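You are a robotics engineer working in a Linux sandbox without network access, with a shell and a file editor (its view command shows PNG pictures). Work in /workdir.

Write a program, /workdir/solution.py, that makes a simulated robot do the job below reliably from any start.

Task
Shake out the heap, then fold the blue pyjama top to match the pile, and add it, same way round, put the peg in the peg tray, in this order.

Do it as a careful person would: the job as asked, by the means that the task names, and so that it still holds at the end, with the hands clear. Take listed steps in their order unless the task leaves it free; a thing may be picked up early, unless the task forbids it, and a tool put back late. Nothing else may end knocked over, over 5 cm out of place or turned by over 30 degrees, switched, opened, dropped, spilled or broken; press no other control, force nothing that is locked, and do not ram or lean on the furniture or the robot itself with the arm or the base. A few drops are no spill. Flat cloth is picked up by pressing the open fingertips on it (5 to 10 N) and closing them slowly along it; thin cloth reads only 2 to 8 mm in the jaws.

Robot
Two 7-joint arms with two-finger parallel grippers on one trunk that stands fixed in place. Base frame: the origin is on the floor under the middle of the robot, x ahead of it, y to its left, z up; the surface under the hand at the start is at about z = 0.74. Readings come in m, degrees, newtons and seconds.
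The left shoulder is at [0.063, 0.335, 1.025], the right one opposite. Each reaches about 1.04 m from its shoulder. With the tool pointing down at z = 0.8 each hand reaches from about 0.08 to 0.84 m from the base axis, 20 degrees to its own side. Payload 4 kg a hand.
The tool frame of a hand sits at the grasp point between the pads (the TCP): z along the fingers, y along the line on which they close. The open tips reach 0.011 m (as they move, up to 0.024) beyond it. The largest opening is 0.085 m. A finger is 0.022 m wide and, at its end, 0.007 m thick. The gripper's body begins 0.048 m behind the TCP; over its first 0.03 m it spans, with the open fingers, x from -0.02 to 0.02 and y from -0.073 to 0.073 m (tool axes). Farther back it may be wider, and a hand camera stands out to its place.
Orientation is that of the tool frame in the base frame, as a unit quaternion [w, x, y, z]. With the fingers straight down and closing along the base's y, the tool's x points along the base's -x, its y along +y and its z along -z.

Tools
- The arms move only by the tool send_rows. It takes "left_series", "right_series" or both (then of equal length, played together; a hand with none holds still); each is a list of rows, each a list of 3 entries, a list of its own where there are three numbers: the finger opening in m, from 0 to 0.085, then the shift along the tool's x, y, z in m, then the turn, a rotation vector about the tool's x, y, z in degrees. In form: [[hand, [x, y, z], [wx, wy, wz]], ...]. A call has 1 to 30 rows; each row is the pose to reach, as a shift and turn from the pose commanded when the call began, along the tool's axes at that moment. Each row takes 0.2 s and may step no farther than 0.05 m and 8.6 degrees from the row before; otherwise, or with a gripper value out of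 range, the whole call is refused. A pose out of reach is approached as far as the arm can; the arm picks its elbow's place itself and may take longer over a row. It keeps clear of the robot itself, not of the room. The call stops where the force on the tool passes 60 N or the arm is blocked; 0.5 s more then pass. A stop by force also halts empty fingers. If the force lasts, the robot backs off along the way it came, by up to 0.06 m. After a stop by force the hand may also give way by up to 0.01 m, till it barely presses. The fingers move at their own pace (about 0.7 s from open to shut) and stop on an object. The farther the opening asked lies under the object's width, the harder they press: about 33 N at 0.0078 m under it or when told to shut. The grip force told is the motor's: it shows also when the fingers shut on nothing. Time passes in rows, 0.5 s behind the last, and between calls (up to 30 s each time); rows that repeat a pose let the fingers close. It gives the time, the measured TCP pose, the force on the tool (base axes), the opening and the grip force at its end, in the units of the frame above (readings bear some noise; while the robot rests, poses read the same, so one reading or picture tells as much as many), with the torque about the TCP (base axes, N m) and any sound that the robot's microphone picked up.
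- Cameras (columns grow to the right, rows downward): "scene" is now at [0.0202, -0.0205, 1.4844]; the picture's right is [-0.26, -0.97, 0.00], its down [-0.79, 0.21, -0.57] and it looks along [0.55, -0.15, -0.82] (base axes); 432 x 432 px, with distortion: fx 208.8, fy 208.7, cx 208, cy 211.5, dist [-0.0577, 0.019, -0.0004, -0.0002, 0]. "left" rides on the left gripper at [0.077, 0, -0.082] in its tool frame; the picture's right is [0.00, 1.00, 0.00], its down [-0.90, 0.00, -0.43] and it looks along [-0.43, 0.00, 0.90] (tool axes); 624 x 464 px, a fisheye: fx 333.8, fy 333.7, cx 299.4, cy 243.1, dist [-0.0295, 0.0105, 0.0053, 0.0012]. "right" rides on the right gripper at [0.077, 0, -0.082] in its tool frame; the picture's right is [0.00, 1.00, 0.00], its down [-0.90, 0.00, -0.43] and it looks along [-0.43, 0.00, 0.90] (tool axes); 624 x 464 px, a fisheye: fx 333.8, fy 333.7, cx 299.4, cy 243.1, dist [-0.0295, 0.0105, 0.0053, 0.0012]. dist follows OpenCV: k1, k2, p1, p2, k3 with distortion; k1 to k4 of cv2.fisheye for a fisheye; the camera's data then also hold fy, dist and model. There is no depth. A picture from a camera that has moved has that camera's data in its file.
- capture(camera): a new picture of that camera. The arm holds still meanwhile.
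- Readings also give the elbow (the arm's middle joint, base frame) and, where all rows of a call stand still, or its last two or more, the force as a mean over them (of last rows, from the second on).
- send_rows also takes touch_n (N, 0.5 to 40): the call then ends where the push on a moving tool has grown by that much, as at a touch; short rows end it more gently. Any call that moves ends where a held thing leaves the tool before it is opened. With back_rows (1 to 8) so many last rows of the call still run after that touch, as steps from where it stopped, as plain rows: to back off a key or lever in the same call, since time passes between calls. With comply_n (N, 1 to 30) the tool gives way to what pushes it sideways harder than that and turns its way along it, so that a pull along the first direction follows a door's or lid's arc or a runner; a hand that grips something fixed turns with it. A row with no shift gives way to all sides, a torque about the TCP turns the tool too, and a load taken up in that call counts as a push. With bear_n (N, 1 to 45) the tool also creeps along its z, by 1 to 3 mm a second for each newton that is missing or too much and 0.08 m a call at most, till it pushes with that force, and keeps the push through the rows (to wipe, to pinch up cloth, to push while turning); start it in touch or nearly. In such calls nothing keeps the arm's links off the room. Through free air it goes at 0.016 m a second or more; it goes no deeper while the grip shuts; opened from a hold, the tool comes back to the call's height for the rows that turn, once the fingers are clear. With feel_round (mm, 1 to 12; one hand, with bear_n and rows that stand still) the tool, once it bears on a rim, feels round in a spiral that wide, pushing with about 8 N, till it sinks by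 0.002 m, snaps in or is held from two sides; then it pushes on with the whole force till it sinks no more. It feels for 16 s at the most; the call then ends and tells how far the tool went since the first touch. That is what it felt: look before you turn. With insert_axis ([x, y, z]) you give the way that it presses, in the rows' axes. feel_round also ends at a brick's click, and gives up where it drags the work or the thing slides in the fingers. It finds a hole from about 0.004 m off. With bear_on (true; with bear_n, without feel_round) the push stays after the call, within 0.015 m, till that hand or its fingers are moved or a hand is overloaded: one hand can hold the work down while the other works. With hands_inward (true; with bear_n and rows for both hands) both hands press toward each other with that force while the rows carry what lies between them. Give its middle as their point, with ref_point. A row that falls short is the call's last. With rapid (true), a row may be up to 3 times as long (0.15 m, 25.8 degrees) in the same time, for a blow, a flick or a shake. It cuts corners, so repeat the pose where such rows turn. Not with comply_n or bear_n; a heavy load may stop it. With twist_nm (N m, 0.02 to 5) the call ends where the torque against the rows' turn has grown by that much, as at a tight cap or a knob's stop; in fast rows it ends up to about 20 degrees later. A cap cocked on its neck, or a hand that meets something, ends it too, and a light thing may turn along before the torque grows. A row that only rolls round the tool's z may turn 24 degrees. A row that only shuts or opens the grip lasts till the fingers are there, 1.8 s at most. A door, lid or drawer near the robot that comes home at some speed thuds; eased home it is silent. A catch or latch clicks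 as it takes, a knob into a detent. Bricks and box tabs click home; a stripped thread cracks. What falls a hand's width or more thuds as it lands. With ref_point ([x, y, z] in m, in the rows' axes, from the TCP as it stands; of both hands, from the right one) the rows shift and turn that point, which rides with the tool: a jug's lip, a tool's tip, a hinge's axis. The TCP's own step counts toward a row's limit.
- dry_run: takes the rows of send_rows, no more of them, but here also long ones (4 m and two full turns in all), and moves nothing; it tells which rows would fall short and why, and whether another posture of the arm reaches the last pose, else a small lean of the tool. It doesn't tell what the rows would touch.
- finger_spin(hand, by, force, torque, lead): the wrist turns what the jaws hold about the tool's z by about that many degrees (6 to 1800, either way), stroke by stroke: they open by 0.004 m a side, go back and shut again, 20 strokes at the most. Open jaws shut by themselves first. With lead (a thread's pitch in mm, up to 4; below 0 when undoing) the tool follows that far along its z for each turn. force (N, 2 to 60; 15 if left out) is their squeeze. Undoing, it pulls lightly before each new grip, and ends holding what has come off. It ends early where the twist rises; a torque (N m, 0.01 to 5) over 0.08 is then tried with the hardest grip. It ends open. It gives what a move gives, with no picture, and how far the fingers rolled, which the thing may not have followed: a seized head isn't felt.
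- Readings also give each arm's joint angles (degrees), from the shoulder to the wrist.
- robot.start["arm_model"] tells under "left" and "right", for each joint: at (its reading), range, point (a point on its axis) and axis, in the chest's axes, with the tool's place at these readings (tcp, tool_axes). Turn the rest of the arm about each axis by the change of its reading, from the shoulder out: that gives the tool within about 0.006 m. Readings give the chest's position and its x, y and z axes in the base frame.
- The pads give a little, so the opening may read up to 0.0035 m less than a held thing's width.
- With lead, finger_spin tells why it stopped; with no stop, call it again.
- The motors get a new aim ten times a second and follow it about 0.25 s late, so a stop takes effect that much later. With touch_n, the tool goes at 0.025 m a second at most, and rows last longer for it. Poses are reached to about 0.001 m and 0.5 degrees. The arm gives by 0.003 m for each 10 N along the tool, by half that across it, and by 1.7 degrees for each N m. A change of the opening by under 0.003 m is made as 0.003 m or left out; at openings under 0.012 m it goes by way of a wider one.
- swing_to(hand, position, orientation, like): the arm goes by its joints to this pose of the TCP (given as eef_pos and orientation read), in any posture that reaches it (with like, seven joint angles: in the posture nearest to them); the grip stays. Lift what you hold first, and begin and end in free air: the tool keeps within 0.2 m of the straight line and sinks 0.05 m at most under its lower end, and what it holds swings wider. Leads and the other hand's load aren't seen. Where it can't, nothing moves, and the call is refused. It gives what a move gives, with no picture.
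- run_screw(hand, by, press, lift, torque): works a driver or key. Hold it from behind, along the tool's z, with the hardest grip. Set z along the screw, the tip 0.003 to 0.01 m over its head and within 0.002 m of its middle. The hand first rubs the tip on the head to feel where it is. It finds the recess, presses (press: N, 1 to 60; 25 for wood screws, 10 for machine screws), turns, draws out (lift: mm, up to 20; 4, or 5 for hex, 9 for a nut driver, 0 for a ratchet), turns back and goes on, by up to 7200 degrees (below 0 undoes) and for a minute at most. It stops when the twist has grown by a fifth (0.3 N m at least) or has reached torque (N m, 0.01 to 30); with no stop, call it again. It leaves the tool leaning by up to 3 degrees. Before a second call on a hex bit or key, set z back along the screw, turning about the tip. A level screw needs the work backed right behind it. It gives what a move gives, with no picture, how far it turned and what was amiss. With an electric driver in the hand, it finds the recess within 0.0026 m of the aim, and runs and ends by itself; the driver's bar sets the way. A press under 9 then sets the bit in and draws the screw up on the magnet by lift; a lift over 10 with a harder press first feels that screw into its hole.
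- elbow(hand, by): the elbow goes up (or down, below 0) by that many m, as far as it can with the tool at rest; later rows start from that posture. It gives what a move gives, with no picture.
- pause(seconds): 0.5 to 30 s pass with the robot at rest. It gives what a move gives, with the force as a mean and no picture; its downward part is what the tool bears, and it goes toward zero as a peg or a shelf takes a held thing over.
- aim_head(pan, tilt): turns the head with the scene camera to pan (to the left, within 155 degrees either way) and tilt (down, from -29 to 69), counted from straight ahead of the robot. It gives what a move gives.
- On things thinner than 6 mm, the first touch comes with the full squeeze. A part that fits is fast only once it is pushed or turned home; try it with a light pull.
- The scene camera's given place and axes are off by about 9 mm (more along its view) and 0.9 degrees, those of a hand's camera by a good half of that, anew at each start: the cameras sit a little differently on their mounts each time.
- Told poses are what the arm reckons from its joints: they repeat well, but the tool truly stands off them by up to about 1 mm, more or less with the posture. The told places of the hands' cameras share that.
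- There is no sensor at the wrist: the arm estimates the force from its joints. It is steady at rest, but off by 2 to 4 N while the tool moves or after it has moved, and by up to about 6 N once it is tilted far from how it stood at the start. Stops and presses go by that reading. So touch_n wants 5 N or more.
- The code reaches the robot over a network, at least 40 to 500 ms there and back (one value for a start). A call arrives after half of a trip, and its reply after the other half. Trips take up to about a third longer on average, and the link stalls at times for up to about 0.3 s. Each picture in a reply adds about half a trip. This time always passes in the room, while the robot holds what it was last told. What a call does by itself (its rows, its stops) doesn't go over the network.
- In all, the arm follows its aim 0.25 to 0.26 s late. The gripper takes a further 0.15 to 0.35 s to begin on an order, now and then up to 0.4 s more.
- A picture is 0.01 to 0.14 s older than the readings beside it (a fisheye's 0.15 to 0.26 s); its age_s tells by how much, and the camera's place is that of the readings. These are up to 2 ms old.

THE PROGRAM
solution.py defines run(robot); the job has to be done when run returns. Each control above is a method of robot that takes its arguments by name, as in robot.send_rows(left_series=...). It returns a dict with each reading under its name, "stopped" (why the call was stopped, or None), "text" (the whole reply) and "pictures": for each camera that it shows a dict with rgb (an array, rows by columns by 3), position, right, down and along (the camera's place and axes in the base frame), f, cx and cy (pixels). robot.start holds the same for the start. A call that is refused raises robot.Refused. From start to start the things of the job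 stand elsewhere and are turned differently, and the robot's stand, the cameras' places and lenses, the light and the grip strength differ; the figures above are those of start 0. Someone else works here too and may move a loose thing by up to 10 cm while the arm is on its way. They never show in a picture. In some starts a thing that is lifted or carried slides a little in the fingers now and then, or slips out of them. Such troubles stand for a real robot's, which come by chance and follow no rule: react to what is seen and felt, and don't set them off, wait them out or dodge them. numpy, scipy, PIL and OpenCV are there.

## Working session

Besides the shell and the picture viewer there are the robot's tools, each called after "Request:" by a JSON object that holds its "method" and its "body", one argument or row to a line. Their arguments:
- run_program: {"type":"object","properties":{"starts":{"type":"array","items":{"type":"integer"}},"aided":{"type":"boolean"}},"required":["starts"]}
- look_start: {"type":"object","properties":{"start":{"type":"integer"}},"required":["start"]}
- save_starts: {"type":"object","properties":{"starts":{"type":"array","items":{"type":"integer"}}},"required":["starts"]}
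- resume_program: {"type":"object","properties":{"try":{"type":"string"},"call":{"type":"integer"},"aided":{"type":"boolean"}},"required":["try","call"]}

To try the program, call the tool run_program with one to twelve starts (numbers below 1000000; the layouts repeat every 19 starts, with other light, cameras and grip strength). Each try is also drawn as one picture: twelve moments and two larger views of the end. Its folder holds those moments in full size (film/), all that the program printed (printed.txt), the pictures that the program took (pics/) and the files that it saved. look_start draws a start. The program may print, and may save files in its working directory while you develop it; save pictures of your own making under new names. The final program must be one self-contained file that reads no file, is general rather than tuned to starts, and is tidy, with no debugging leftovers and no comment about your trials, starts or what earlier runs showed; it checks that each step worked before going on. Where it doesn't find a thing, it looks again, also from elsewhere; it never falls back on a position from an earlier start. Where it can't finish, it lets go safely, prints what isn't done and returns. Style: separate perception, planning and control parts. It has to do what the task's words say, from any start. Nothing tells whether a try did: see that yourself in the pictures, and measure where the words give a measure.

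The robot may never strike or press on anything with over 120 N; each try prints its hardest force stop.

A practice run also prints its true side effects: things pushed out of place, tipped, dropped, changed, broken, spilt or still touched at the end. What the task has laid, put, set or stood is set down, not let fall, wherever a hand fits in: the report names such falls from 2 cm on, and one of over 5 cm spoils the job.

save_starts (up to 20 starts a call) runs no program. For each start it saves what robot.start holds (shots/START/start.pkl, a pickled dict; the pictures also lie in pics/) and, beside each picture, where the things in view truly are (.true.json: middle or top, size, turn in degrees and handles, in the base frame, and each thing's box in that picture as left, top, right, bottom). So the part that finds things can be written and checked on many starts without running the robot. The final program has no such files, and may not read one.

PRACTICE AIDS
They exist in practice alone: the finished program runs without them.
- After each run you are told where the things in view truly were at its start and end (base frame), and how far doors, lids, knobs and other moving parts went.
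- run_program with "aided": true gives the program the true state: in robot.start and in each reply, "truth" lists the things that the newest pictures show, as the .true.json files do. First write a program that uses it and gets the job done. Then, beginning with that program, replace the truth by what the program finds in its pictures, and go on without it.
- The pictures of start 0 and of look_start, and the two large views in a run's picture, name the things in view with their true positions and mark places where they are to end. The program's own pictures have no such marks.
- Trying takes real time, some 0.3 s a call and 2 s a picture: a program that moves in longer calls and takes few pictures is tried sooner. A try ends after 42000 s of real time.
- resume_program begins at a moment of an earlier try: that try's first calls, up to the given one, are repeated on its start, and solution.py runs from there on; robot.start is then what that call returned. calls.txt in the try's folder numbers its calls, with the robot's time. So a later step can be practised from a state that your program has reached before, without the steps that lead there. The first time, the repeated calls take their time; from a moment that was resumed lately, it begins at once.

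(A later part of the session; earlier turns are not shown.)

View /workdir/view/b.png

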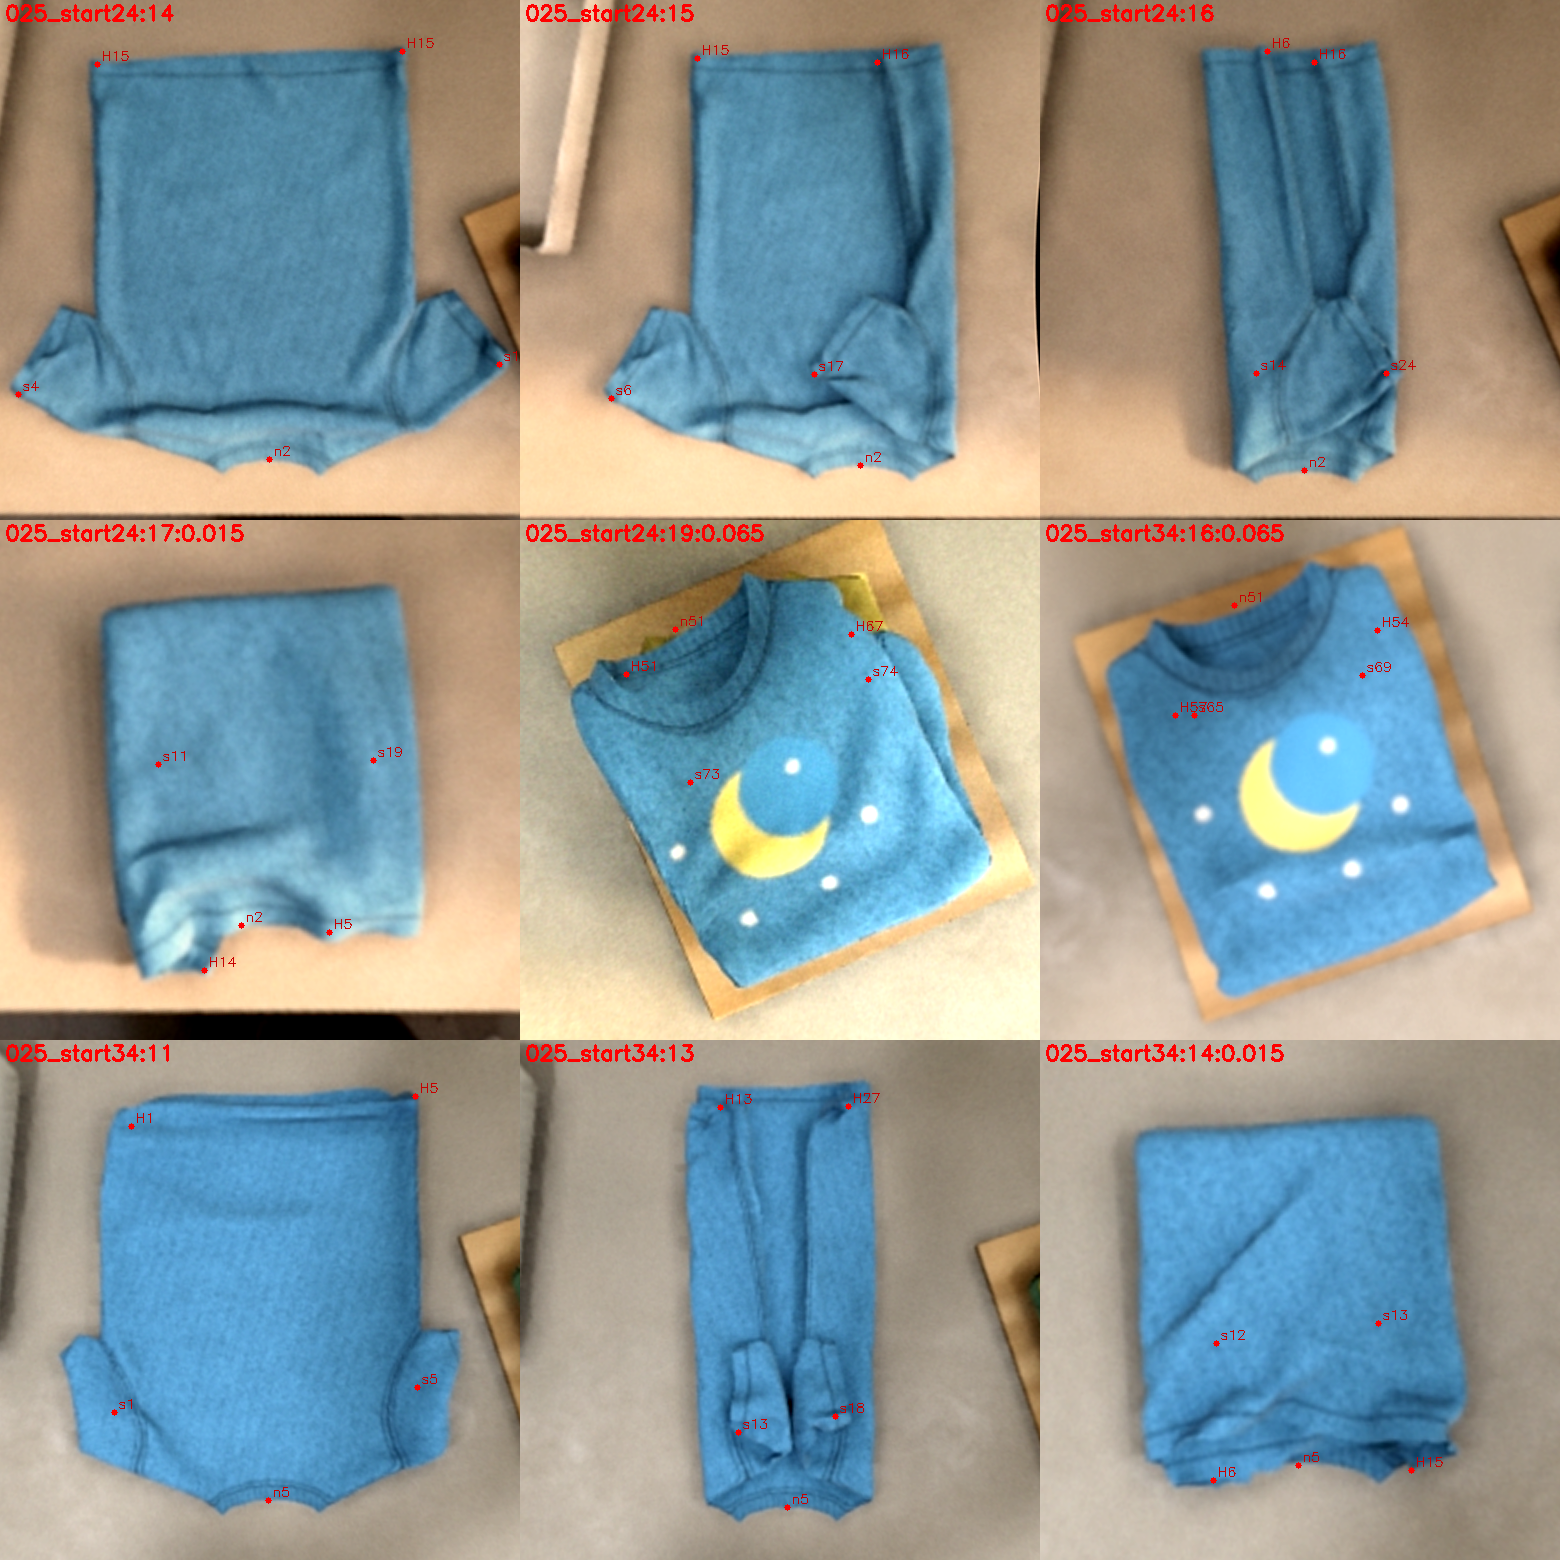

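View /workdir/view/a.png

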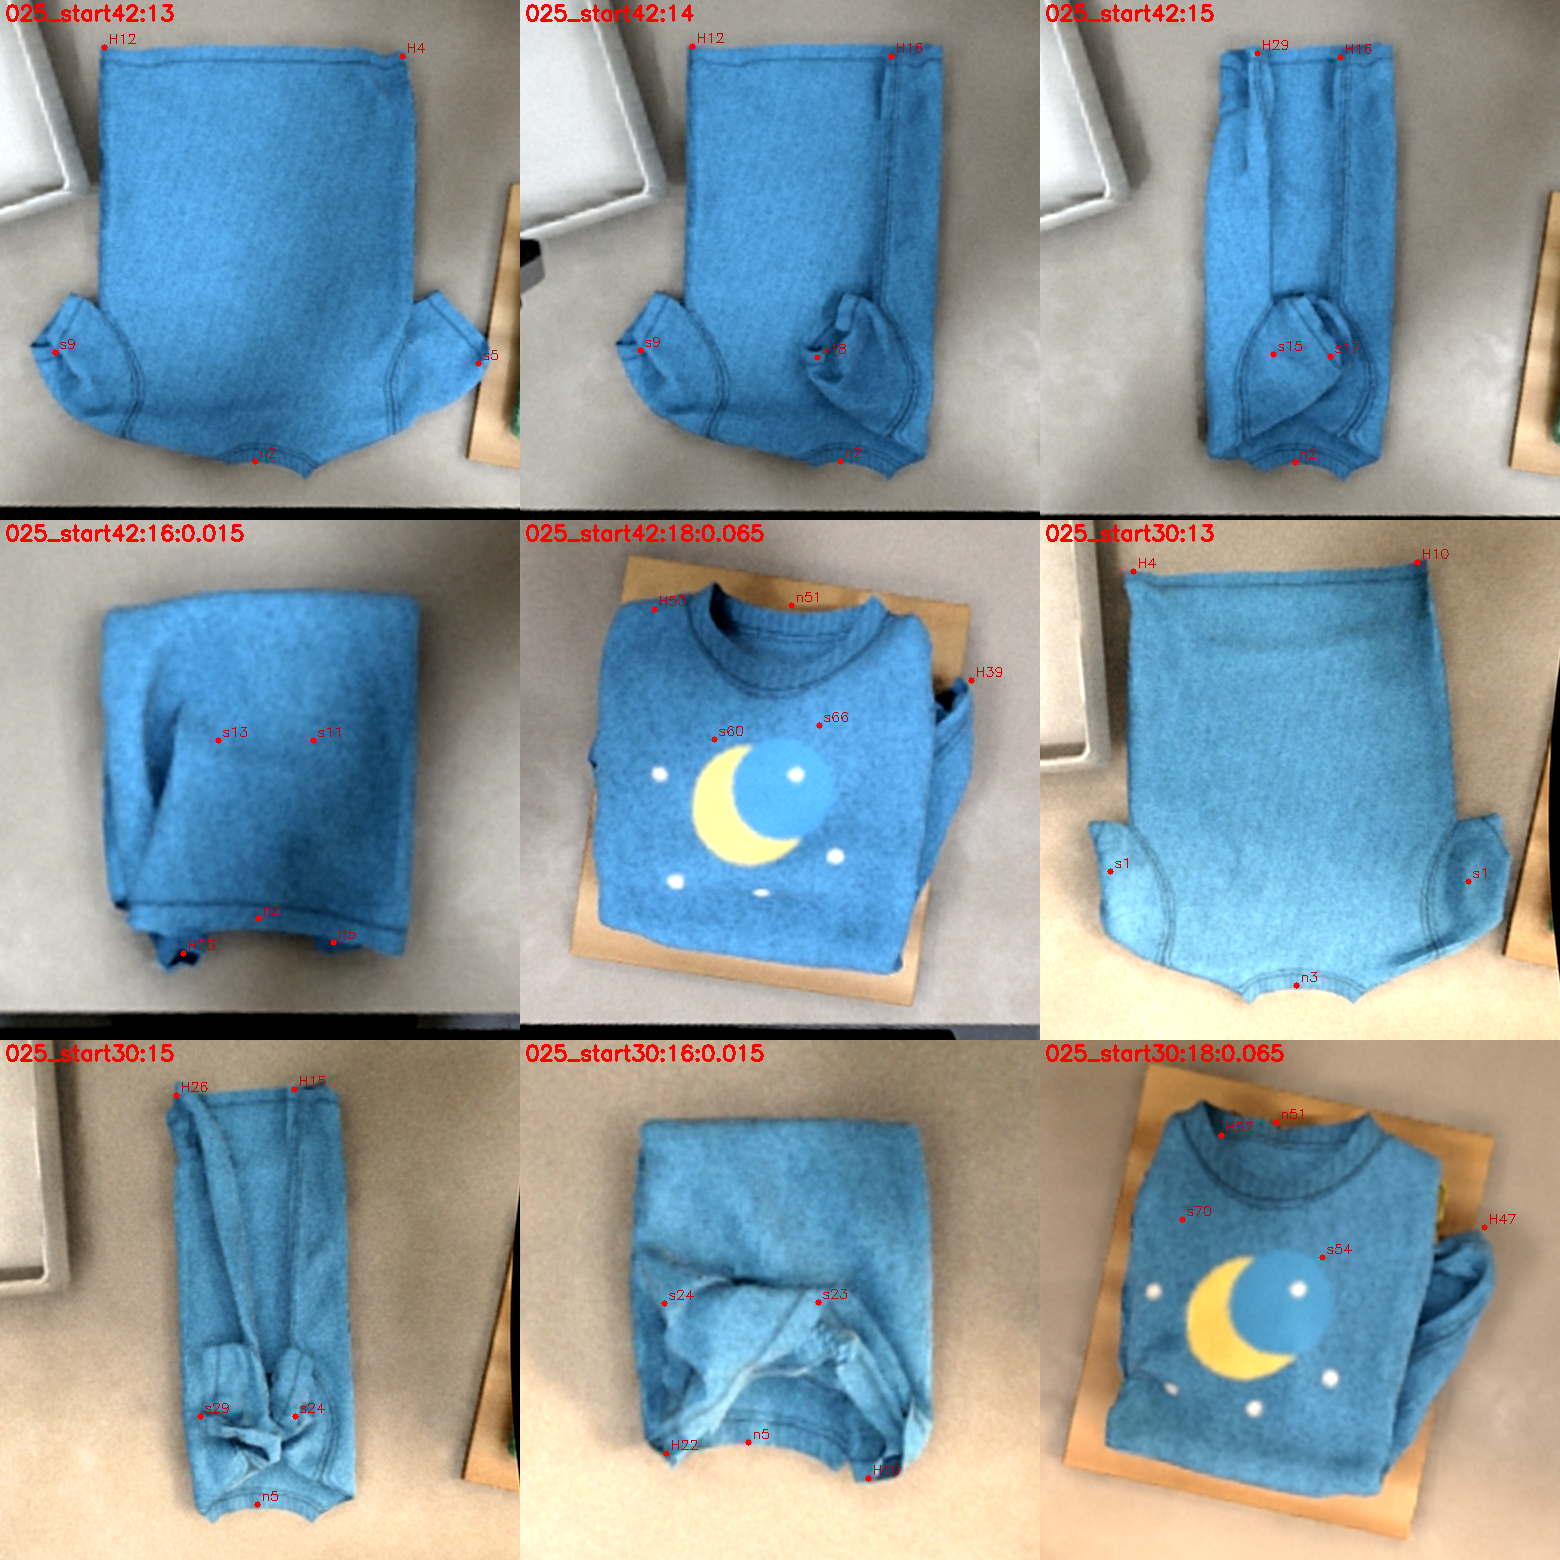

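```bash
cd /workdir && for s in 24 30 34 42; do echo "--- $s"; awk '/=== fold/{f=1} /=== move_peg/{f=0} f' runs/025_start$s/log.txt | grep -vE "swing|cap |plan|fit" | sed -E 's/ q\[[^]]*\]//g; s/route (left|right) \[(\[[^]]*\]).*(\[[^]]*\])\] tilts/route \1 \2..\3 tilts/' | cut -c1-190 | grep -vE "rows1 [0-9]+s" ; done
```

```text
--- 24
=== fold (after call 181, t=568)
   route left [0.687, 0.065, 0.744]..[0.682, 0.158, 0.76] tilts [8, 0, 10, 21, 32, 43, 43]
   route right [0.396, -0.039, 0.746]..[0.382, 0.231, 0.77] tilts [11, 11, 16, 18, 9, 10, 11]
#185 rows6 6s t=589.1 | L p[0.686,0.064,0.768] f[-0.5,-0.7,-1.6] w0.0284 | R p[0.4,-0.039,0.773] f[0.2,-0.1,10.7] w0.0284
#186 rows4 bear_n 59s t=595.9 | L p[0.688,0.065,0.766] f[-0.2,0.4,6.8] w0.0041 | R p[0.4,-0.038,0.768] f[-1.2,0.5,7.7] w0.0020
#187 rows4 24s t=598.5 | L p[0.686,0.083,0.793] f[-0.5,-1.9,0.2] w0.0024 | R p[0.399,0.004,0.851] f[0.5,-0.2,-1.9] w0.0020
#188 rows11 32s t=602.2 | L p[0.681,0.174,0.778] f[0.6,-2.2,1.0] w0.0024 | R p[0.378,0.234,0.793] f[0.1,-0.2,-2.2] w0.0020
#191 rows5 3s t=606.7 | L p[0.681,0.175,0.947] f[-0.3,-2.3,1.7] w0.0224 | R p[0.377,0.231,0.964] f[0.1,0.5,-1.9] w0.0220
LOOK 15 top mid [0.494 0.238] area 0.1141 whole True rect [0.433 0.35 ] 0.0 print False
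   route left [0.682, 0.351, 0.746]..[0.685, 0.257, 0.762] tilts [11, 11, 16, 24, 34, 44, 44]
   route right [0.372, 0.435, 0.748]..[0.38, 0.156, 0.774] tilts [32, 23, 25, 21, 32, 42, 42]
#201 rows6 7s t=641.5 | L p[0.679,0.352,0.77] f[-0.9,-0.1,-0.4] w0.0280 | R p[0.368,0.428,0.771] f[0.3,2.2,-2.0] w0.0280
#202 rows4 bear_n 83s t=652.4 | L p[0.682,0.35,0.767] f[-1.1,-1.1,6.8] w0.0056 | R p[0.374,0.435,0.768] f[0.1,-2.9,7.1] w0.0032
#203 rows5 18s t=654.7 | L p[0.68,0.334,0.796] f[0.4,0.8,-0.9] w0.0032 | R p[0.372,0.387,0.85] f[0.5,1.3,-0.9] w0.0032
#204 rows11 29s t=658.2 | L p[0.679,0.24,0.778] f[-1.7,0.8,-1.3] w0.0032 | R p[0.38,0.14,0.79] f[0.5,3.0,-0.3] w0.0032
#207 rows5 8s t=663.3 | L p[0.679,0.239,0.948] f[-1.3,2.3,-1.9] w0.0220 | R p[0.38,0.14,0.96] f[-1.0,0.7,-1.1] w0.0220
LOOK 16 top mid [0.502 0.193] area 0.0730 whole True rect [0.439 0.182] 4.5 print False
   route left [0.698, 0.268, 0.749]..[0.303, 0.237, 0.77] tilts [11, 11, 13, 17, 10, 5, 12]
   route right [0.701, 0.145, 0.751]..[0.313, 0.115, 0.776] tilts [32, 23, 27, 32, 36, 42, 42]
#215 rows6 3s t=695.2 | L p[0.698,0.273,0.773] f[-2.7,-0.5,1.4] w0.0284 | R p[0.696,0.138,0.774] f[-0.1,1.2,-1.5] w0.0280
#216 rows4 bear_n 67s t=702.4 | L p[0.698,0.272,0.769] f[-0.6,-1.5,7.2] w0.0048 | R p[0.7,0.144,0.769] f[-1.4,0.2,7.4] w0.0043
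#217 rows6 15s t=704.1 | L p[0.636,0.268,0.888] f[-0.4,-1.0,0.1] w0.0024 | R p[0.638,0.133,0.884] f[1.0,0.1,-1.3] w0.0041
#218 rows16 35s t=708.6 | L p[0.304,0.236,0.792] f[0.2,-0.3,0.5] w0.0024 | R p[0.3,0.105,0.794] f[0.9,0.4,-2.7] w0.0036
#221 rows5 10s t=712.5 | L p[0.298,0.239,0.963] f[-0.9,0.2,-1.0] w0.0216 | R p[0.3,0.104,0.964] f[-2.1,0.7,-2.2] w0.0216
LOOK 17 top mid [0.387 0.179] area 0.0376 whole True rect [0.222 0.188] 5.2 print False
LOOK 18 pile mid [ 0.456 -0.168] area 0.0380 whole True rect [0.224 0.185] 25.6 print 
=== add_to_pile (after call 229, t=742)
   route left [0.474, 0.247, 0.757]..[0.355, -0.149, 0.81] tilts [11, 11, 11, 11, 12, 12, 12, 12, 12, 12]
   route right [0.483, 0.123, 0.759]..[0.406, -0.261, 0.813] tilts [24, 24, 24, 24, 24, 24, 24, 24, 24, 24]
#233 rows6 4s t=759.1 | L p[0.472,0.251,0.78] f[0.2,-1.2,-0.6] w0.0396 | R p[0.483,0.113,0.782] f[-0.3,1.7,-0.3] w0.0400
#234 rows4 bear_n 107s t=766.4 | L p[0.473,0.249,0.772] f[0.1,-2.9,7.7] w0.0076 | R p[0.484,0.12,0.773] f[0.3,-1.0,7.1] w0.0064
#235 rows16 54s t=770.9 | L p[0.541,-0.052,1.047] f[-0.6,-1.7,-0.2] w0.0069 | R p[0.6,-0.176,1.045] f[1.0,2.6,-1.7] w0.0060
#236 rows12 50s t=774.6 | L p[0.352,-0.144,0.835] f[1.1,-2.9,1.4] w0.0071 | R p[0.41,-0.271,0.834] f[-0.8,3.0,0.0] w0.0064
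#238 rows5 12s t=778.2 | L p[0.353,-0.144,1.005] f[-1.4,-0.5,0.6] w0.0321 | R p[0.41,-0.271,1.004] f[1.7,2.7,-0.5] w0.0323
LOOK 19 top mid [ 0.449 -0.164] area 0.0386 whole True rect [0.227 0.2  ] 30.3 print True
LOOK 20 tray mid [ 0.762 -0.308] area 0.0125 whole True rect [0.129 0.099] 32.0 print 
LOOK 21 peg mid [ 0.438 -0.391] area 0.0011 whole True rect [0.071 0.019] 51.7 print 
--- 30
=== fold (after call 136, t=424)
   route left [0.713, 0.071, 0.744]..[0.708, 0.153, 0.76] tilts [11, 0, 12, 21, 32, 42, 42]
   route right [0.408, -0.001, 0.746]..[0.397, 0.189, 0.77] tilts [11, 11, 16, 18, 12, 14, 12]
#140 rows6 6s t=444.8 | L p[0.712,0.072,0.767] f[1.7,0.7,-0.5] w0.0276 | R p[0.412,-0.001,0.77] f[0.3,0.4,-0.3] w0.0283
#141 rows4 bear_n 71s t=451.5 | L p[0.714,0.072,0.766] f[0.1,1.2,7.0] w0.0025 | R p[0.412,0.0,0.768] f[1.2,0.7,6.3] w0.0055
#142 rows3 13s t=453.2 | L p[0.71,0.088,0.79] f[1.7,-1.1,-0.4] w0.0025 | R p[0.41,0.03,0.827] f[1.5,0.0,-0.3] w0.0000
FAILED: the right hand lost its hold
#143 rows3 13s t=455.1 | L p[0.713,0.072,0.778] f[0.2,0.8,0.2] w0.0025 | R p[0.411,-0.0,0.776] f[0.9,0.0,-0.5] w0.0000
=== let_go (after call 143, t=455)
#145 rows4 10s t=458.6 | L p[0.713,0.072,0.778] f[-0.4,-0.5,-0.2] w0.0025 | R p[0.412,-0.002,0.933] f[0.2,0.0,-0.3] w0.0401
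#147 rows4 1s t=461.7 | L p[0.713,0.071,0.934] f[0.2,-0.5,0.6] w0.0405 | R p[0.412,-0.002,0.933] f[0.0,-0.6,-0.3] w0.0401
LOOK 13 top mid [0.518 0.196] area 0.1407 whole True rect [0.436 0.42 ] 2.0 print False
=== fold (after call 151, t=478)
   route left [0.716, 0.069, 0.746]..[0.712, 0.143, 0.762] tilts [14, 12, 16, 24, 34, 44, 44]
   route right [0.399, -0.007, 0.744]..[0.389, 0.188, 0.771] tilts [0, 0, 10, 21, 21, 24, 22]
#155 rows6 7s t=496.0 | L p[0.711,0.068,0.769] f[1.6,0.3,0.2] w0.0276 | R p[0.399,-0.008,0.771] f[-1.7,-1.9,8.2] w0.0289
#156 rows4 bear_n 32s t=499.3 | L p[0.715,0.069,0.768] f[0.0,1.0,6.5] w0.0025 | R p[0.399,-0.008,0.767] f[0.2,-1.6,7.8] w0.0015
#157 rows3 14s t=500.6 | L p[0.711,0.084,0.791] f[1.8,-0.8,-0.1] w0.0025 | R p[0.397,0.025,0.828] f[0.5,-1.0,-0.5] w0.0015
#158 rows8 27s t=503.5 | L p[0.708,0.158,0.775] f[-0.2,-2.4,1.1] w0.0025 | R p[0.383,0.194,0.791] f[0.4,-0.9,1.3] w0.0015
#161 rows5 5s t=508.6 | L p[0.707,0.159,0.948] f[-0.2,-1.0,0.5] w0.0224 | R p[0.381,0.192,0.963] f[1.2,-0.8,0.0] w0.0217
LOOK 14 top mid [0.523 0.227] area 0.1118 whole True rect [0.436 0.305] 1.3 print False
   route left [0.707, 0.345, 0.75]..[0.71, 0.262, 0.766] tilts [35, 35, 10, 21, 31, 42, 43]
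   route right [0.39, 0.377, 0.748]..[0.397, 0.206, 0.774] tilts [26, 23, 19, 21, 32, 42, 42]
#169 rows6 5s t=544.2 | L p[0.696,0.337,0.77] f[0.4,1.0,1.7] w0.0283 | R p[0.386,0.368,0.77] f[0.2,0.4,-0.8] w0.0276
#170 rows4 bear_n 66s t=551.4 | L p[0.7,0.339,0.768] f[0.0,-2.0,7.4] w0.0055 | R p[0.391,0.375,0.768] f[1.1,-2.0,7.5] w0.0061
#171 rows4 27s t=554.0 | L p[0.708,0.329,0.795] f[-0.5,-0.2,-1.2] w0.0047 | R p[0.39,0.346,0.819] f[1.9,-0.5,-0.1] w0.0032
#172 rows8 24s t=556.3 | L p[0.708,0.246,0.783] f[-0.7,0.6,0.4] w0.0047 | R p[0.397,0.19,0.792] f[1.4,0.1,-0.9] w0.0032
#175 rows5 8s t=560.6 | L p[0.706,0.246,0.953] f[-0.1,1.6,-0.5] w0.0217 | R p[0.397,0.19,0.963] f[1.1,-1.0,-2.1] w0.0220
LOOK 15 top mid [0.527 0.185] area 0.0710 whole True rect [0.442 0.175] 3.0 print False
   route left [0.727, 0.255, 0.747]..[0.332, 0.235, 0.772] tilts [6, 0, 6, 12, 15, 9, 19]
   route right [0.729, 0.137, 0.751]..[0.338, 0.116, 0.776] tilts [35, 23, 27, 32, 36, 42, 42]
#183 rows6 6s t=596.3 | L p[0.728,0.255,0.771] f[0.8,0.6,1.1] w0.0283 | R p[0.724,0.128,0.774] f[0.0,1.0,-0.3] w0.0279
#184 rows4 bear_n 71s t=603.0 | L p[0.729,0.255,0.769] f[0.3,0.7,7.0] w0.0015 | R p[0.727,0.135,0.769] f[-1.2,-0.3,7.2] w0.0065
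#185 rows6 16s t=605.0 | L p[0.667,0.252,0.885] f[0.0,-0.7,-0.8] w0.0015 | R p[0.665,0.127,0.885] f[0.5,0.9,-1.8] w0.0025
#186 rows16 48s t=609.5 | L p[0.332,0.23,0.794] f[1.5,0.3,1.2] w0.0015 | R p[0.325,0.108,0.795] f[0.6,0.3,-1.6] w0.0025
#189 rows5 15s t=613.5 | L p[0.324,0.232,0.964] f[0.6,0.8,-1.4] w0.0217 | R p[0.326,0.107,0.966] f[1.7,-0.3,-0.2] w0.0224
LOOK 16 top mid [0.42  0.173] area 0.0348 whole True rect [0.216 0.18 ] 0.0 print False
LOOK 17 pile mid [ 0.455 -0.16 ] area 0.0388 whole True rect [0.226 0.187] 169.4 print 
=== add_to_pile (after call 197, t=643)
   route left [0.508, 0.232, 0.755]..[0.386, -0.088, 0.808] tilts [0, 0, 0, 0, 17, 11, 0, 0, 0, 0]
   route right [0.508, 0.116, 0.757]..[0.365, -0.202, 0.81] tilts [11, 11, 11, 11, 11, 11, 11, 11, 11, 11]
#201 rows6 10s t=670.2 | L p[0.508,0.233,0.778] f[0.7,0.7,1.3] w0.0395 | R p[0.508,0.111,0.78] f[0.4,0.5,0.1] w0.0395
#202 rows4 bear_n 79s t=674.3 | L p[0.509,0.232,0.772] f[-0.6,0.4,7.1] w0.0084 | R p[0.51,0.115,0.772] f[0.2,-1.2,6.8] w0.0076
#203 rows16 84s t=679.0 | L p[0.584,-0.121,1.035] f[0.5,0.0,0.0] w0.0076 | R p[0.566,-0.243,1.038] f[0.3,-0.5,-0.5] w0.0065
#204 rows12 52s t=682.1 | L p[0.387,-0.087,0.833] f[2.5,-1.3,1.0] w0.0076 | R p[0.363,-0.205,0.832] f[1.3,-0.6,-0.5] w0.0065
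#206 rows5 12s t=685.6 | L p[0.386,-0.087,1.002] f[0.7,1.3,-0.6] w0.0315 | R p[0.363,-0.205,1.002] f[0.3,-0.1,-1.5] w0.0325
LOOK 18 top mid [ 0.456 -0.167] area 0.0402 whole True rect [0.228 0.219] 171.9 print True
FAILED: the packet came undone on the pile
=== let_go (after call 210, t=711)
--- 34
=== fold (after call 126, t=428)
   route left [0.748, -0.087, 0.748]..[0.746, 0.012, 0.761] tilts [31, 23, 25, 29, 35, 44, 45]
   route right [0.43, -0.117, 0.744]..[0.426, 0.027, 0.769] tilts [0, 0, 10, 21, 32, 39, 35]
#130 rows6 5s t=449.9 | L p[0.738,-0.088,0.771] f[2.4,-0.7,-1.6] w0.0281 | R p[0.43,-0.117,0.768] f[1.8,-1.4,-0.5] w0.0277
#131 rows4 bear_n 67s t=457.1 | L p[0.744,-0.088,0.768] f[1.6,-0.4,8.3] w0.0020 | R p[0.431,-0.116,0.766] f[0.9,0.2,7.0] w0.0036
#132 rows3 19s t=459.2 | L p[0.744,-0.065,0.798] f[1.3,-1.2,0.0] w0.0020 | R p[0.43,-0.093,0.812] f[1.3,0.5,-2.9] w0.0036
#133 rows7 26s t=462.0 | L p[0.745,0.028,0.776] f[0.5,-2.9,0.5] w0.0020 | R p[0.425,0.042,0.787] f[1.2,0.1,-1.6] w0.0033
#136 rows5 6s t=467.4 | L p[0.744,0.03,0.947] f[-1.0,-1.7,3.6] w0.0221 | R p[0.424,0.042,0.959] f[2.5,1.5,-4.1] w0.0224
LOOK 12 top mid [0.569 0.089] area 0.1065 whole True rect [0.435 0.298] 0.0 print False
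   route left [0.755, 0.191, 0.746]..[0.756, 0.118, 0.767] tilts [12, 12, 14, 23, 34, 45, 46]
   route right [0.432, 0.233, 0.744]..[0.434, 0.066, 0.768] tilts [8, 0, 10, 21, 32, 42, 42]
#144 rows6 4s t=503.6 | L p[0.75,0.191,0.771] f[1.2,-1.3,0.4] w0.0277 | R p[0.432,0.233,0.769] f[1.4,0.4,-0.3] w0.0284
#145 rows4 bear_n 65s t=510.5 | L p[0.753,0.189,0.768] f[0.7,-4.0,7.0] w0.0056 | R p[0.434,0.234,0.768] f[0.1,-2.1,7.9] w0.0040
#146 rows3 20s t=512.4 | L p[0.751,0.177,0.789] f[1.4,-0.7,1.1] w0.0026 | R p[0.432,0.204,0.816] f[2.4,-0.3,0.1] w0.0023
#147 rows8 28s t=514.9 | L p[0.745,0.105,0.784] f[2.8,-0.7,-0.6] w0.0026 | R p[0.436,0.05,0.786] f[2.7,-0.3,-2.4] w0.0023
#150 rows5 10s t=520.0 | L p[0.744,0.106,0.954] f[2.9,0.6,0.5] w0.0221 | R p[0.436,0.049,0.955] f[3.2,-0.3,-1.2] w0.0224
LOOK 13 top mid [0.576 0.055] area 0.0758 whole True rect [0.436 0.188] 2.0 print False
   route left [0.773, 0.125, 0.751]..[0.38, 0.111, 0.772] tilts [29, 24, 24, 26, 30, 16, 28]
   route right [0.777, -0.003, 0.751]..[0.385, -0.017, 0.772] tilts [31, 24, 14, 12, 18, 25, 25]
#158 rows6 5s t=551.6 | L p[0.772,0.134,0.773] f[-0.2,-0.9,1.5] w0.0284 | R p[0.772,-0.012,0.773] f[2.5,0.7,0.0] w0.0284
#159 rows4 bear_n 109s t=562.8 | L p[0.774,0.13,0.77] f[-1.1,-0.3,8.2] w0.0026 | R p[0.774,-0.007,0.771] f[0.9,0.4,7.8] w0.0033
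#160 rows6 20s t=564.9 | L p[0.712,0.132,0.887] f[0.3,-0.7,0.2] w0.0026 | R p[0.714,-0.006,0.885] f[1.5,-2.4,-2.2] w0.0026
#161 rows16 49s t=568.8 | L p[0.377,0.116,0.794] f[1.1,-1.0,0.3] w0.0026 | R p[0.375,-0.016,0.793] f[2.0,1.0,-2.4] w0.0026
#164 rows5 12s t=573.2 | L p[0.372,0.119,0.964] f[0.7,-0.5,0.2] w0.0221 | R p[0.375,-0.016,0.963] f[1.4,0.7,-2.0] w0.0215
LOOK 14 top mid [0.472 0.049] area 0.0385 whole True rect [0.217 0.195] 2.0 print False
LOOK 15 pile mid [ 0.529 -0.299] area 0.0375 whole True rect [0.222 0.184] 20.4 print 
=== add_to_pile (after call 172, t=599)
   route left [0.56, 0.115, 0.757]..[0.429, -0.27, 0.812] tilts [11, 11, 11, 11, 29, 26, 17, 12, 12, 17]
   route right [0.568, -0.009, 0.759]..[0.476, -0.385, 0.815] tilts [23, 23, 23, 23, 23, 22, 24, 24, 24, 24]
#176 rows6 6s t=618.1 | L p[0.56,0.12,0.781] f[0.8,-0.6,0.6] w0.0403 | R p[0.569,-0.018,0.781] f[0.7,0.1,-0.6] w0.0399
#177 rows4 bear_n 81s t=622.6 | L p[0.561,0.116,0.773] f[1.6,-1.3,6.6] w0.0063 | R p[0.57,-0.013,0.773] f[0.7,-0.1,7.0] w0.0050
#178 rows16 80s t=627.3 | L p[0.616,-0.189,1.041] f[0.9,-3.1,-0.7] w0.0059 | R p[0.667,-0.322,1.04] f[1.6,1.9,-0.8] w0.0050
#179 rows12 67s t=631.2 | L p[0.428,-0.266,0.835] f[1.8,-2.2,1.3] w0.0063 | R p[0.477,-0.393,0.834] f[1.8,0.7,0.1] w0.0050
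#181 rows5 16s t=634.5 | L p[0.426,-0.264,1.004] f[1.0,0.2,0.3] w0.0320 | R p[0.48,-0.394,1.006] f[1.8,-0.8,1.3] w0.0317
LOOK 16 top mid [ 0.528 -0.297] area 0.0383 whole True rect [0.226 0.187] 21.3 print True
LOOK 17 tray mid [ 0.63  -0.562] area 0.0123 whole True rect [0.129 0.098] 129.8 print 
LOOK 18 peg mid [ 0.438 -0.577] area 0.0012 whole True rect [0.071 0.021] 26.6 print 
--- 42
=== fold (after call 136, t=514)
   route left [0.625, -0.113, 0.746]..[0.623, -0.019, 0.76] tilts [17, 11, 12, 21, 32, 43, 43]
   route right [0.341, -0.199, 0.746]..[0.336, 0.058, 0.769] tilts [11, 11, 16, 24, 34, 35, 30]
#140 rows6 3s t=536.4 | L p[0.62,-0.114,0.77] f[-1.5,0.5,0.2] w0.0275 | R p[0.345,-0.199,0.773] f[-0.4,0.6,12.4] w0.0284
#141 rows4 bear_n 65s t=543.6 | L p[0.623,-0.114,0.767] f[-1.6,1.2,7.0] w0.0049 | R p[0.346,-0.199,0.768] f[2.2,0.5,6.8] w0.0000
#145 rows4 bear_n 32s t=550.9 | L p[0.623,-0.114,0.768] f[-0.9,0.0,5.3] w0.0049 | R p[0.347,-0.198,0.768] f[2.1,0.8,6.5] w0.0000
#149 rows4 bear_n 39s t=557.6 | L p[0.623,-0.114,0.768] f[-0.1,-0.2,5.2] w0.0049 | R p[0.348,-0.199,0.774] f[0.9,-1.9,4.8] w0.0007
FAILED: the fingers got no hold on the cloth
=== let_go (after call 151, t=561)
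#152 rows4 20s t=562.4 | L p[0.623,-0.114,0.768] f[-0.9,0.3,6.1] w0.0049 | R p[0.346,-0.201,0.933] f[1.4,0.6,0.0] w0.0524
#154 rows4 8s t=566.2 | L p[0.622,-0.114,0.929] f[-0.8,0.2,-0.2] w0.0400 | R p[0.347,-0.201,0.933] f[1.7,0.4,-0.4] w0.0524
LOOK 13 top mid [0.438 0.026] area 0.1400 whole True rect [0.453 0.433] 80.7 print False
=== fold (after call 158, t=583)
   route left [0.629, -0.115, 0.746]..[0.629, -0.033, 0.762] tilts [17, 11, 16, 24, 34, 44, 44]
   route right [0.341, -0.197, 0.744]..[0.34, 0.046, 0.768] tilts [0, 0, 10, 21, 32, 43, 38]
#162 rows6 7s t=602.6 | L p[0.624,-0.114,0.77] f[-2.1,0.7,-0.1] w0.0281 | R p[0.341,-0.197,0.771] f[-0.4,0.6,12.7] w0.0288
#163 rows4 bear_n 88s t=609.9 | L p[0.627,-0.114,0.767] f[-1.4,1.6,6.8] w0.0029 | R p[0.341,-0.196,0.772] f[0.1,1.5,7.9] w0.0023
#164 rows4 16s t=611.8 | L p[0.624,-0.098,0.794] f[-0.7,-0.4,0.4] w0.0023 | R p[0.341,-0.157,0.842] f[1.5,0.6,-2.0] w0.0023
#165 rows11 26s t=615.0 | L p[0.624,-0.017,0.779] f[-2.3,2.0,-1.2] w0.0023 | R p[0.339,0.062,0.786] f[2.0,-0.2,2.3] w0.0023
#168 rows5 3s t=620.3 | L p[0.624,-0.017,0.948] f[-0.7,-0.4,-0.9] w0.0216 | R p[0.339,0.06,0.957] f[1.0,0.5,-0.1] w0.0223
LOOK 14 top mid [0.447 0.059] area 0.1093 whole True rect [0.433 0.317] 177.8 print False
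   route left [0.352, 0.237, 0.744]..[0.353, 0.0, 0.768] tilts [0, 0, 10, 21, 32, 43, 43]
   route right [0.635, 0.165, 0.75]..[0.635, 0.075, 0.764] tilts [35, 35, 17, 21, 32, 42, 42]
#177 rows6 4s t=659.9 | L p[0.351,0.237,0.768] f[-0.1,-0.6,1.0] w0.0281 | R p[0.621,0.158,0.77] f[0.1,0.2,2.1] w0.0284
#178 rows4 bear_n 91s t=671.2 | L p[0.352,0.236,0.767] f[-0.2,0.0,7.4] w0.0023 | R p[0.628,0.162,0.768] f[-0.5,0.2,6.1] w0.0032
#179 rows4 16s t=673.1 | L p[0.352,0.198,0.841] f[-0.4,0.5,0.1] w0.0023 | R p[0.632,0.145,0.796] f[-0.2,0.6,-1.2] w0.0032
#180 rows11 29s t=676.4 | L p[0.354,-0.017,0.786] f[1.8,1.2,1.2] w0.0023 | R p[0.635,0.059,0.779] f[0.6,2.1,2.6] w0.0032
#183 rows5 11s t=681.8 | L p[0.354,-0.016,0.957] f[1.1,0.8,0.2] w0.0223 | R p[0.635,0.057,0.952] f[1.1,0.3,-1.0] w0.0223
LOOK 15 top mid [0.45  0.023] area 0.0760 whole True rect [0.434 0.19 ] 0.0 print False
   route left [0.649, 0.078, 0.749]..[0.26, 0.078, 0.771] tilts [12, 11, 10, 12, 16, 9, 21]
   route right [0.651, -0.042, 0.753]..[0.26, -0.042, 0.772] tilts [36, 36, 36, 37, 26, 10, 24]
#191 rows6 5s t=723.6 | L p[0.65,0.082,0.773] f[-0.4,0.9,0.8] w0.0281 | R p[0.651,-0.056,0.772] f[0.7,0.5,0.9] w0.0284
#192 rows4 bear_n 113s t=734.9 | L p[0.65,0.081,0.77] f[-1.9,0.8,6.5] w0.0040 | R p[0.652,-0.046,0.768] f[-0.8,0.8,9.2] w0.0043
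#193 rows6 27s t=737.2 | L p[0.59,0.082,0.885] f[-0.7,0.4,1.0] w0.0036 | R p[0.592,-0.054,0.888] f[0.2,2.3,-1.7] w0.0043
#194 rows14 40s t=740.9 | L p[0.258,0.079,0.792] f[-0.1,0.7,0.3] w0.0036 | R p[0.26,-0.044,0.794] f[0.6,0.4,1.5] w0.0043
#197 rows5 13s t=745.6 | L p[0.252,0.082,0.964] f[0.3,0.1,-1.8] w0.0216 | R p[0.257,-0.049,0.964] f[0.4,2.5,-0.6] w0.0223
LOOK 16 top mid [0.34  0.021] area 0.0379 whole True rect [0.225 0.19 ] 0.0 print False
LOOK 17 pile mid [ 0.361 -0.328] area 0.0379 whole True rect [0.223 0.186] 173.0 print 
=== add_to_pile (after call 205, t=781)
   route left [0.426, 0.088, 0.757]..[0.28, -0.252, 0.808] tilts [11, 11, 11, 11, 28, 22, 12, 12, 12, 12]
   route right [0.432, -0.042, 0.755]..[0.27, -0.382, 0.806] tilts [0, 0, 0, 0, 0, 0, 0, 2, 11, 0]
#209 rows6 5s t=812.7 | L p[0.425,0.093,0.781] f[0.0,1.4,-0.2] w0.0400 | R p[0.432,-0.041,0.779] f[0.0,-0.8,0.6] w0.0400
#210 rows4 bear_n 111s t=821.1 | L p[0.426,0.09,0.772] f[-0.5,1.2,6.8] w0.0040 | R p[0.432,-0.041,0.773] f[0.7,-0.5,6.9] w0.0065
#211 rows16 49s t=825.9 | L p[0.487,-0.267,1.045] f[-0.4,-1.8,-1.2] w0.0036 | R p[0.479,-0.407,1.041] f[0.5,2.6,0.3] w0.0059
#212 rows12 38s t=829.2 | L p[0.281,-0.248,0.83] f[-1.5,0.7,-0.1] w0.0036 | R p[0.275,-0.381,0.83] f[1.8,0.0,2.3] w0.0059
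#214 rows5 14s t=833.4 | L p[0.282,-0.248,1.001] f[0.0,-0.3,0.5] w0.0317 | R p[0.27,-0.382,1.0] f[0.7,0.2,-0.5] w0.0320
LOOK 18 top mid [ 0.363 -0.328] area 0.0431 whole True rect [0.228 0.223] 83.4 print True
FAILED: the packet came undone on the pile
=== let_go (after call 218, t=862)
```

```bash
cd /workdir && sed -n '/^#6[1-9] /p;/^#70 /p' runs/025_start24/log.txt | cut -c1-420; grep -A3 "after call 61" runs/025_start24/log.txt | cut -c1-330;  echo; sed -n '/^#6[2-9] /p' runs/025_start30/log.txt | sed -E 's/ q\[[^]]*\]//g'| cut -c1-300; echo;  sed -n '/^#4[5-9] /p' runs/025_start42/log.txt | sed -E 's/ q\[[^]]*\]//g'| cut -c1-300
```

```text
#61 cap left {"top_z": 0.778, "own_corners": [[0.573, -0.032, 0.744], [0.623, 0.292, 0.747], [0.337, 0.417, 0.747], [0.34, 0.059, 0.776]], "lies_open": 0.66, "neck": [0.436, 0.193, 0.746]}
#62 rows1 2s t=170.3 | L p[0.512,0.28,1.231] f[-1.1,0.3,-0.4] w0.0304 q[-17,7,-18,70,-9,84,90] | R p[0.436,-0.46,1.146] f[0.1,0.3,-1.2] w0.0293 q[-43,9,-16,80,-12,87,119]
#63 swing_to 2s t=172.8 | L p[0.595,0.266,0.94] f[-1.5,-1.0,0.0] w0.0304 q[0,34,-21,83,26,63,99] | R p[0.436,-0.46,1.146] f[1.3,0.2,-0.8] w0.0293 q[-43,9,-16,80,-12,87,119]
#64 swing_to 3s t=177.1 | L p[0.595,0.266,0.941] f[-1.5,-1.1,-0.3] w0.0304 q[0,34,-21,83,26,63,99] | R p[0.557,-0.004,0.939] f[0.7,-1.9,1.4] w0.0293 q[32,44,-1,61,1,76,48]
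#65 rows6 8s t=179.1 | L p[0.595,0.267,0.771] f[-1.1,1.6,-0.2] w0.0304 q[4,48,-15,93,35,40,88] | R p[0.559,-0.003,0.773] f[0.3,0.6,7.0] w0.0295 q[32,54,-2,72,2,53,47]
#66 rows4 bear_n 98s t=186.2 | L p[0.598,0.267,0.767] f[-0.3,-1.3,7.5] w0.0004 q[4,48,-15,93,35,40,88] | R p[0.559,-0.003,0.766] f[-1.8,-2.2,7.9] w0.0004 q[32,55,-2,73,2,52,47]
#67 rows1 13s t=187.2 | L p[0.596,0.268,0.788] f[-0.4,0.4,-1.4] w0.0000 q[3,46,-16,92,34,42,90] | R p[0.558,-0.004,0.786] f[0.5,1.8,-1.7] w0.0000 q[32,53,-2,72,2,54,47] | stopped in row 1 (left hand): the held thing left the tool; the commanded pose is now the measured one | STOPPED
#68 rows1 6s t=188.7 | L p[0.596,0.268,0.788] f[-0.5,0.7,-1.2] w0.0379 q[3,46,-16,92,34,42,90] | R p[0.558,-0.004,0.786] f[0.4,1.8,-1.6] w0.0379 q[32,53,-2,72,2,54,47]
#69 rows1 7s t=189.5 | L p[0.595,0.266,0.771] f[-1.9,0.2,-0.9] w0.0379 q[4,48,-15,93,35,40,88] | R p[0.558,-0.004,0.772] f[0.1,0.5,5.1] w0.0384 q[32,55,-2,72,2,54,47]
#70 rows4 bear_n 37s t=192.1 | L p[0.599,0.267,0.768] f[-1.8,-0.4,2.6] w0.0036 q[4,48,-15,93,35,40,88] | R p[0.556,-0.003,0.773] f[0.2,0.1,-2.0] w0.0000 q[32,55,-2,72,2,54,47] | stopped in row 4 (right hand): the held thing left the tool; the commanded pose is now the measured one | STOPPED
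=== hem (after call 61, t=167)
   route left [[0.599, 0.27, 0.747], [0.567, 0.277, 0.932], [0.423, 0.31, 1.122], [0.28, 0.341, 1.242], [0.25, 0.341, 1.182], [0.43, 0.341, 1.052], [0.7, 0.341, 0.754]] tilts [11, 11, 11, 11, 11, 11, 11, 11, 11]
   route right [[0.557, -0.004, 0.745], [0.529, 0.002, 0.93], [0.405, 0.029, 1.12], [0.28, 0.059, 1.242], [0.25, 0.059, 1.18], [0.43, 0.059, 1.05], [0.7, 0.059, 0.753]] tilts [0, 0, 0, 0, 11, 0, 0, 14, 21]
#62 rows1 2s t=170.3 | L p[0.512,0.28,1.231] f[-1.1,0.3,-0.4] w0.0304 q[-17,7,-18,70,-9,84,90] | R p[0.436,-0.46,1.146] f[0.1,0.3,-1.2] w0.0293 q[-43,9,-16,80,-12,87,119]

#62 swing_to 3s t=184.3 | L p[0.57,0.3,0.941] f[0.0,1.1,0.4] w0.0300 | R p[0.568,0.032,0.94] f[1.0,-0.1,-0.6] w0.0289
#63 rows6 5s t=186.2 | L p[0.571,0.3,0.771] f[-0.4,1.6,0.8] w0.0300 | R p[0.568,0.031,0.771] f[0.9,0.4,-0.2] w0.0293
#64 rows4 bear_n 91s t=193.7 | L p[0.575,0.304,0.768] f[0.2,0.0,8.7] w0.0051 | R p[0.57,0.034,0.767] f[2.1,-0.5,6.8] w0.0036
#65 rows5 32s t=195.4 | L p[0.541,0.305,0.955] f[1.0,1.1,-0.8] w0.0000 | R p[0.539,0.036,0.952] f[0.6,-0.2,-0.5] w0.0036
#66 rows4 34s t=196.9 | L p[0.572,0.3,0.779] f[1.5,1.2,1.0] w0.0000 | R p[0.568,0.031,0.78] f[0.0,-0.3,-0.8] w0.0036
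#67 rows1 31s t=198.3 | L p[0.572,0.301,0.779] f[0.7,0.3,0.2] w0.0401 | R p[0.568,0.032,0.781] f[0.2,-0.6,-0.7] w0.0036
#68 rows4 32s t=199.8 | L p[0.571,0.301,0.93] f[0.4,0.3,-0.2] w0.0401 | R p[0.568,0.032,0.781] f[0.3,-0.6,-0.4] w0.0036
#69 rows1 18s t=201.0 | L p[0.571,0.301,0.93] f[0.5,0.4,-0.2] w0.0401 | R p[0.568,0.032,0.781] f[0.5,-0.7,-0.6] w0.0405

#45 rows6 5s t=162.7 | L p[0.246,0.018,0.773] f[0.2,-0.8,1.1] w0.0331 | R p[0.593,0.047,0.775] f[-1.0,0.1,0.8] w0.0328
#46 rows4 bear_n 145s t=170.0 | L p[0.247,0.02,0.766] f[0.5,1.1,7.1] w0.0040 | R p[0.596,0.047,0.771] f[-1.4,-0.1,6.1] w0.0052
#47 rows5 32s t=171.8 | L p[0.26,0.049,0.954] f[-0.1,0.6,0.2] w0.0040 | R p[0.592,0.02,0.954] f[-0.8,-0.2,-1.3] w0.0049
#48 rows12 59s t=175.5 | L p[0.484,0.213,1.263] f[-0.8,1.1,-0.2] w0.0040 | R p[0.482,-0.124,1.263] f[-1.0,-0.1,-0.1] w0.0043
#49 rows15 touch_n 37s t=178.0 | L p[0.485,0.256,1.265] f[-0.2,0.1,0.1] w0.0040 | R p[0.481,-0.168,1.263] f[0.1,-0.4,-0.2] w0.0000 | stopped in row 10 (right hand): the held thing left the tool; the commanded pose is now the measured one | STOPPED
```

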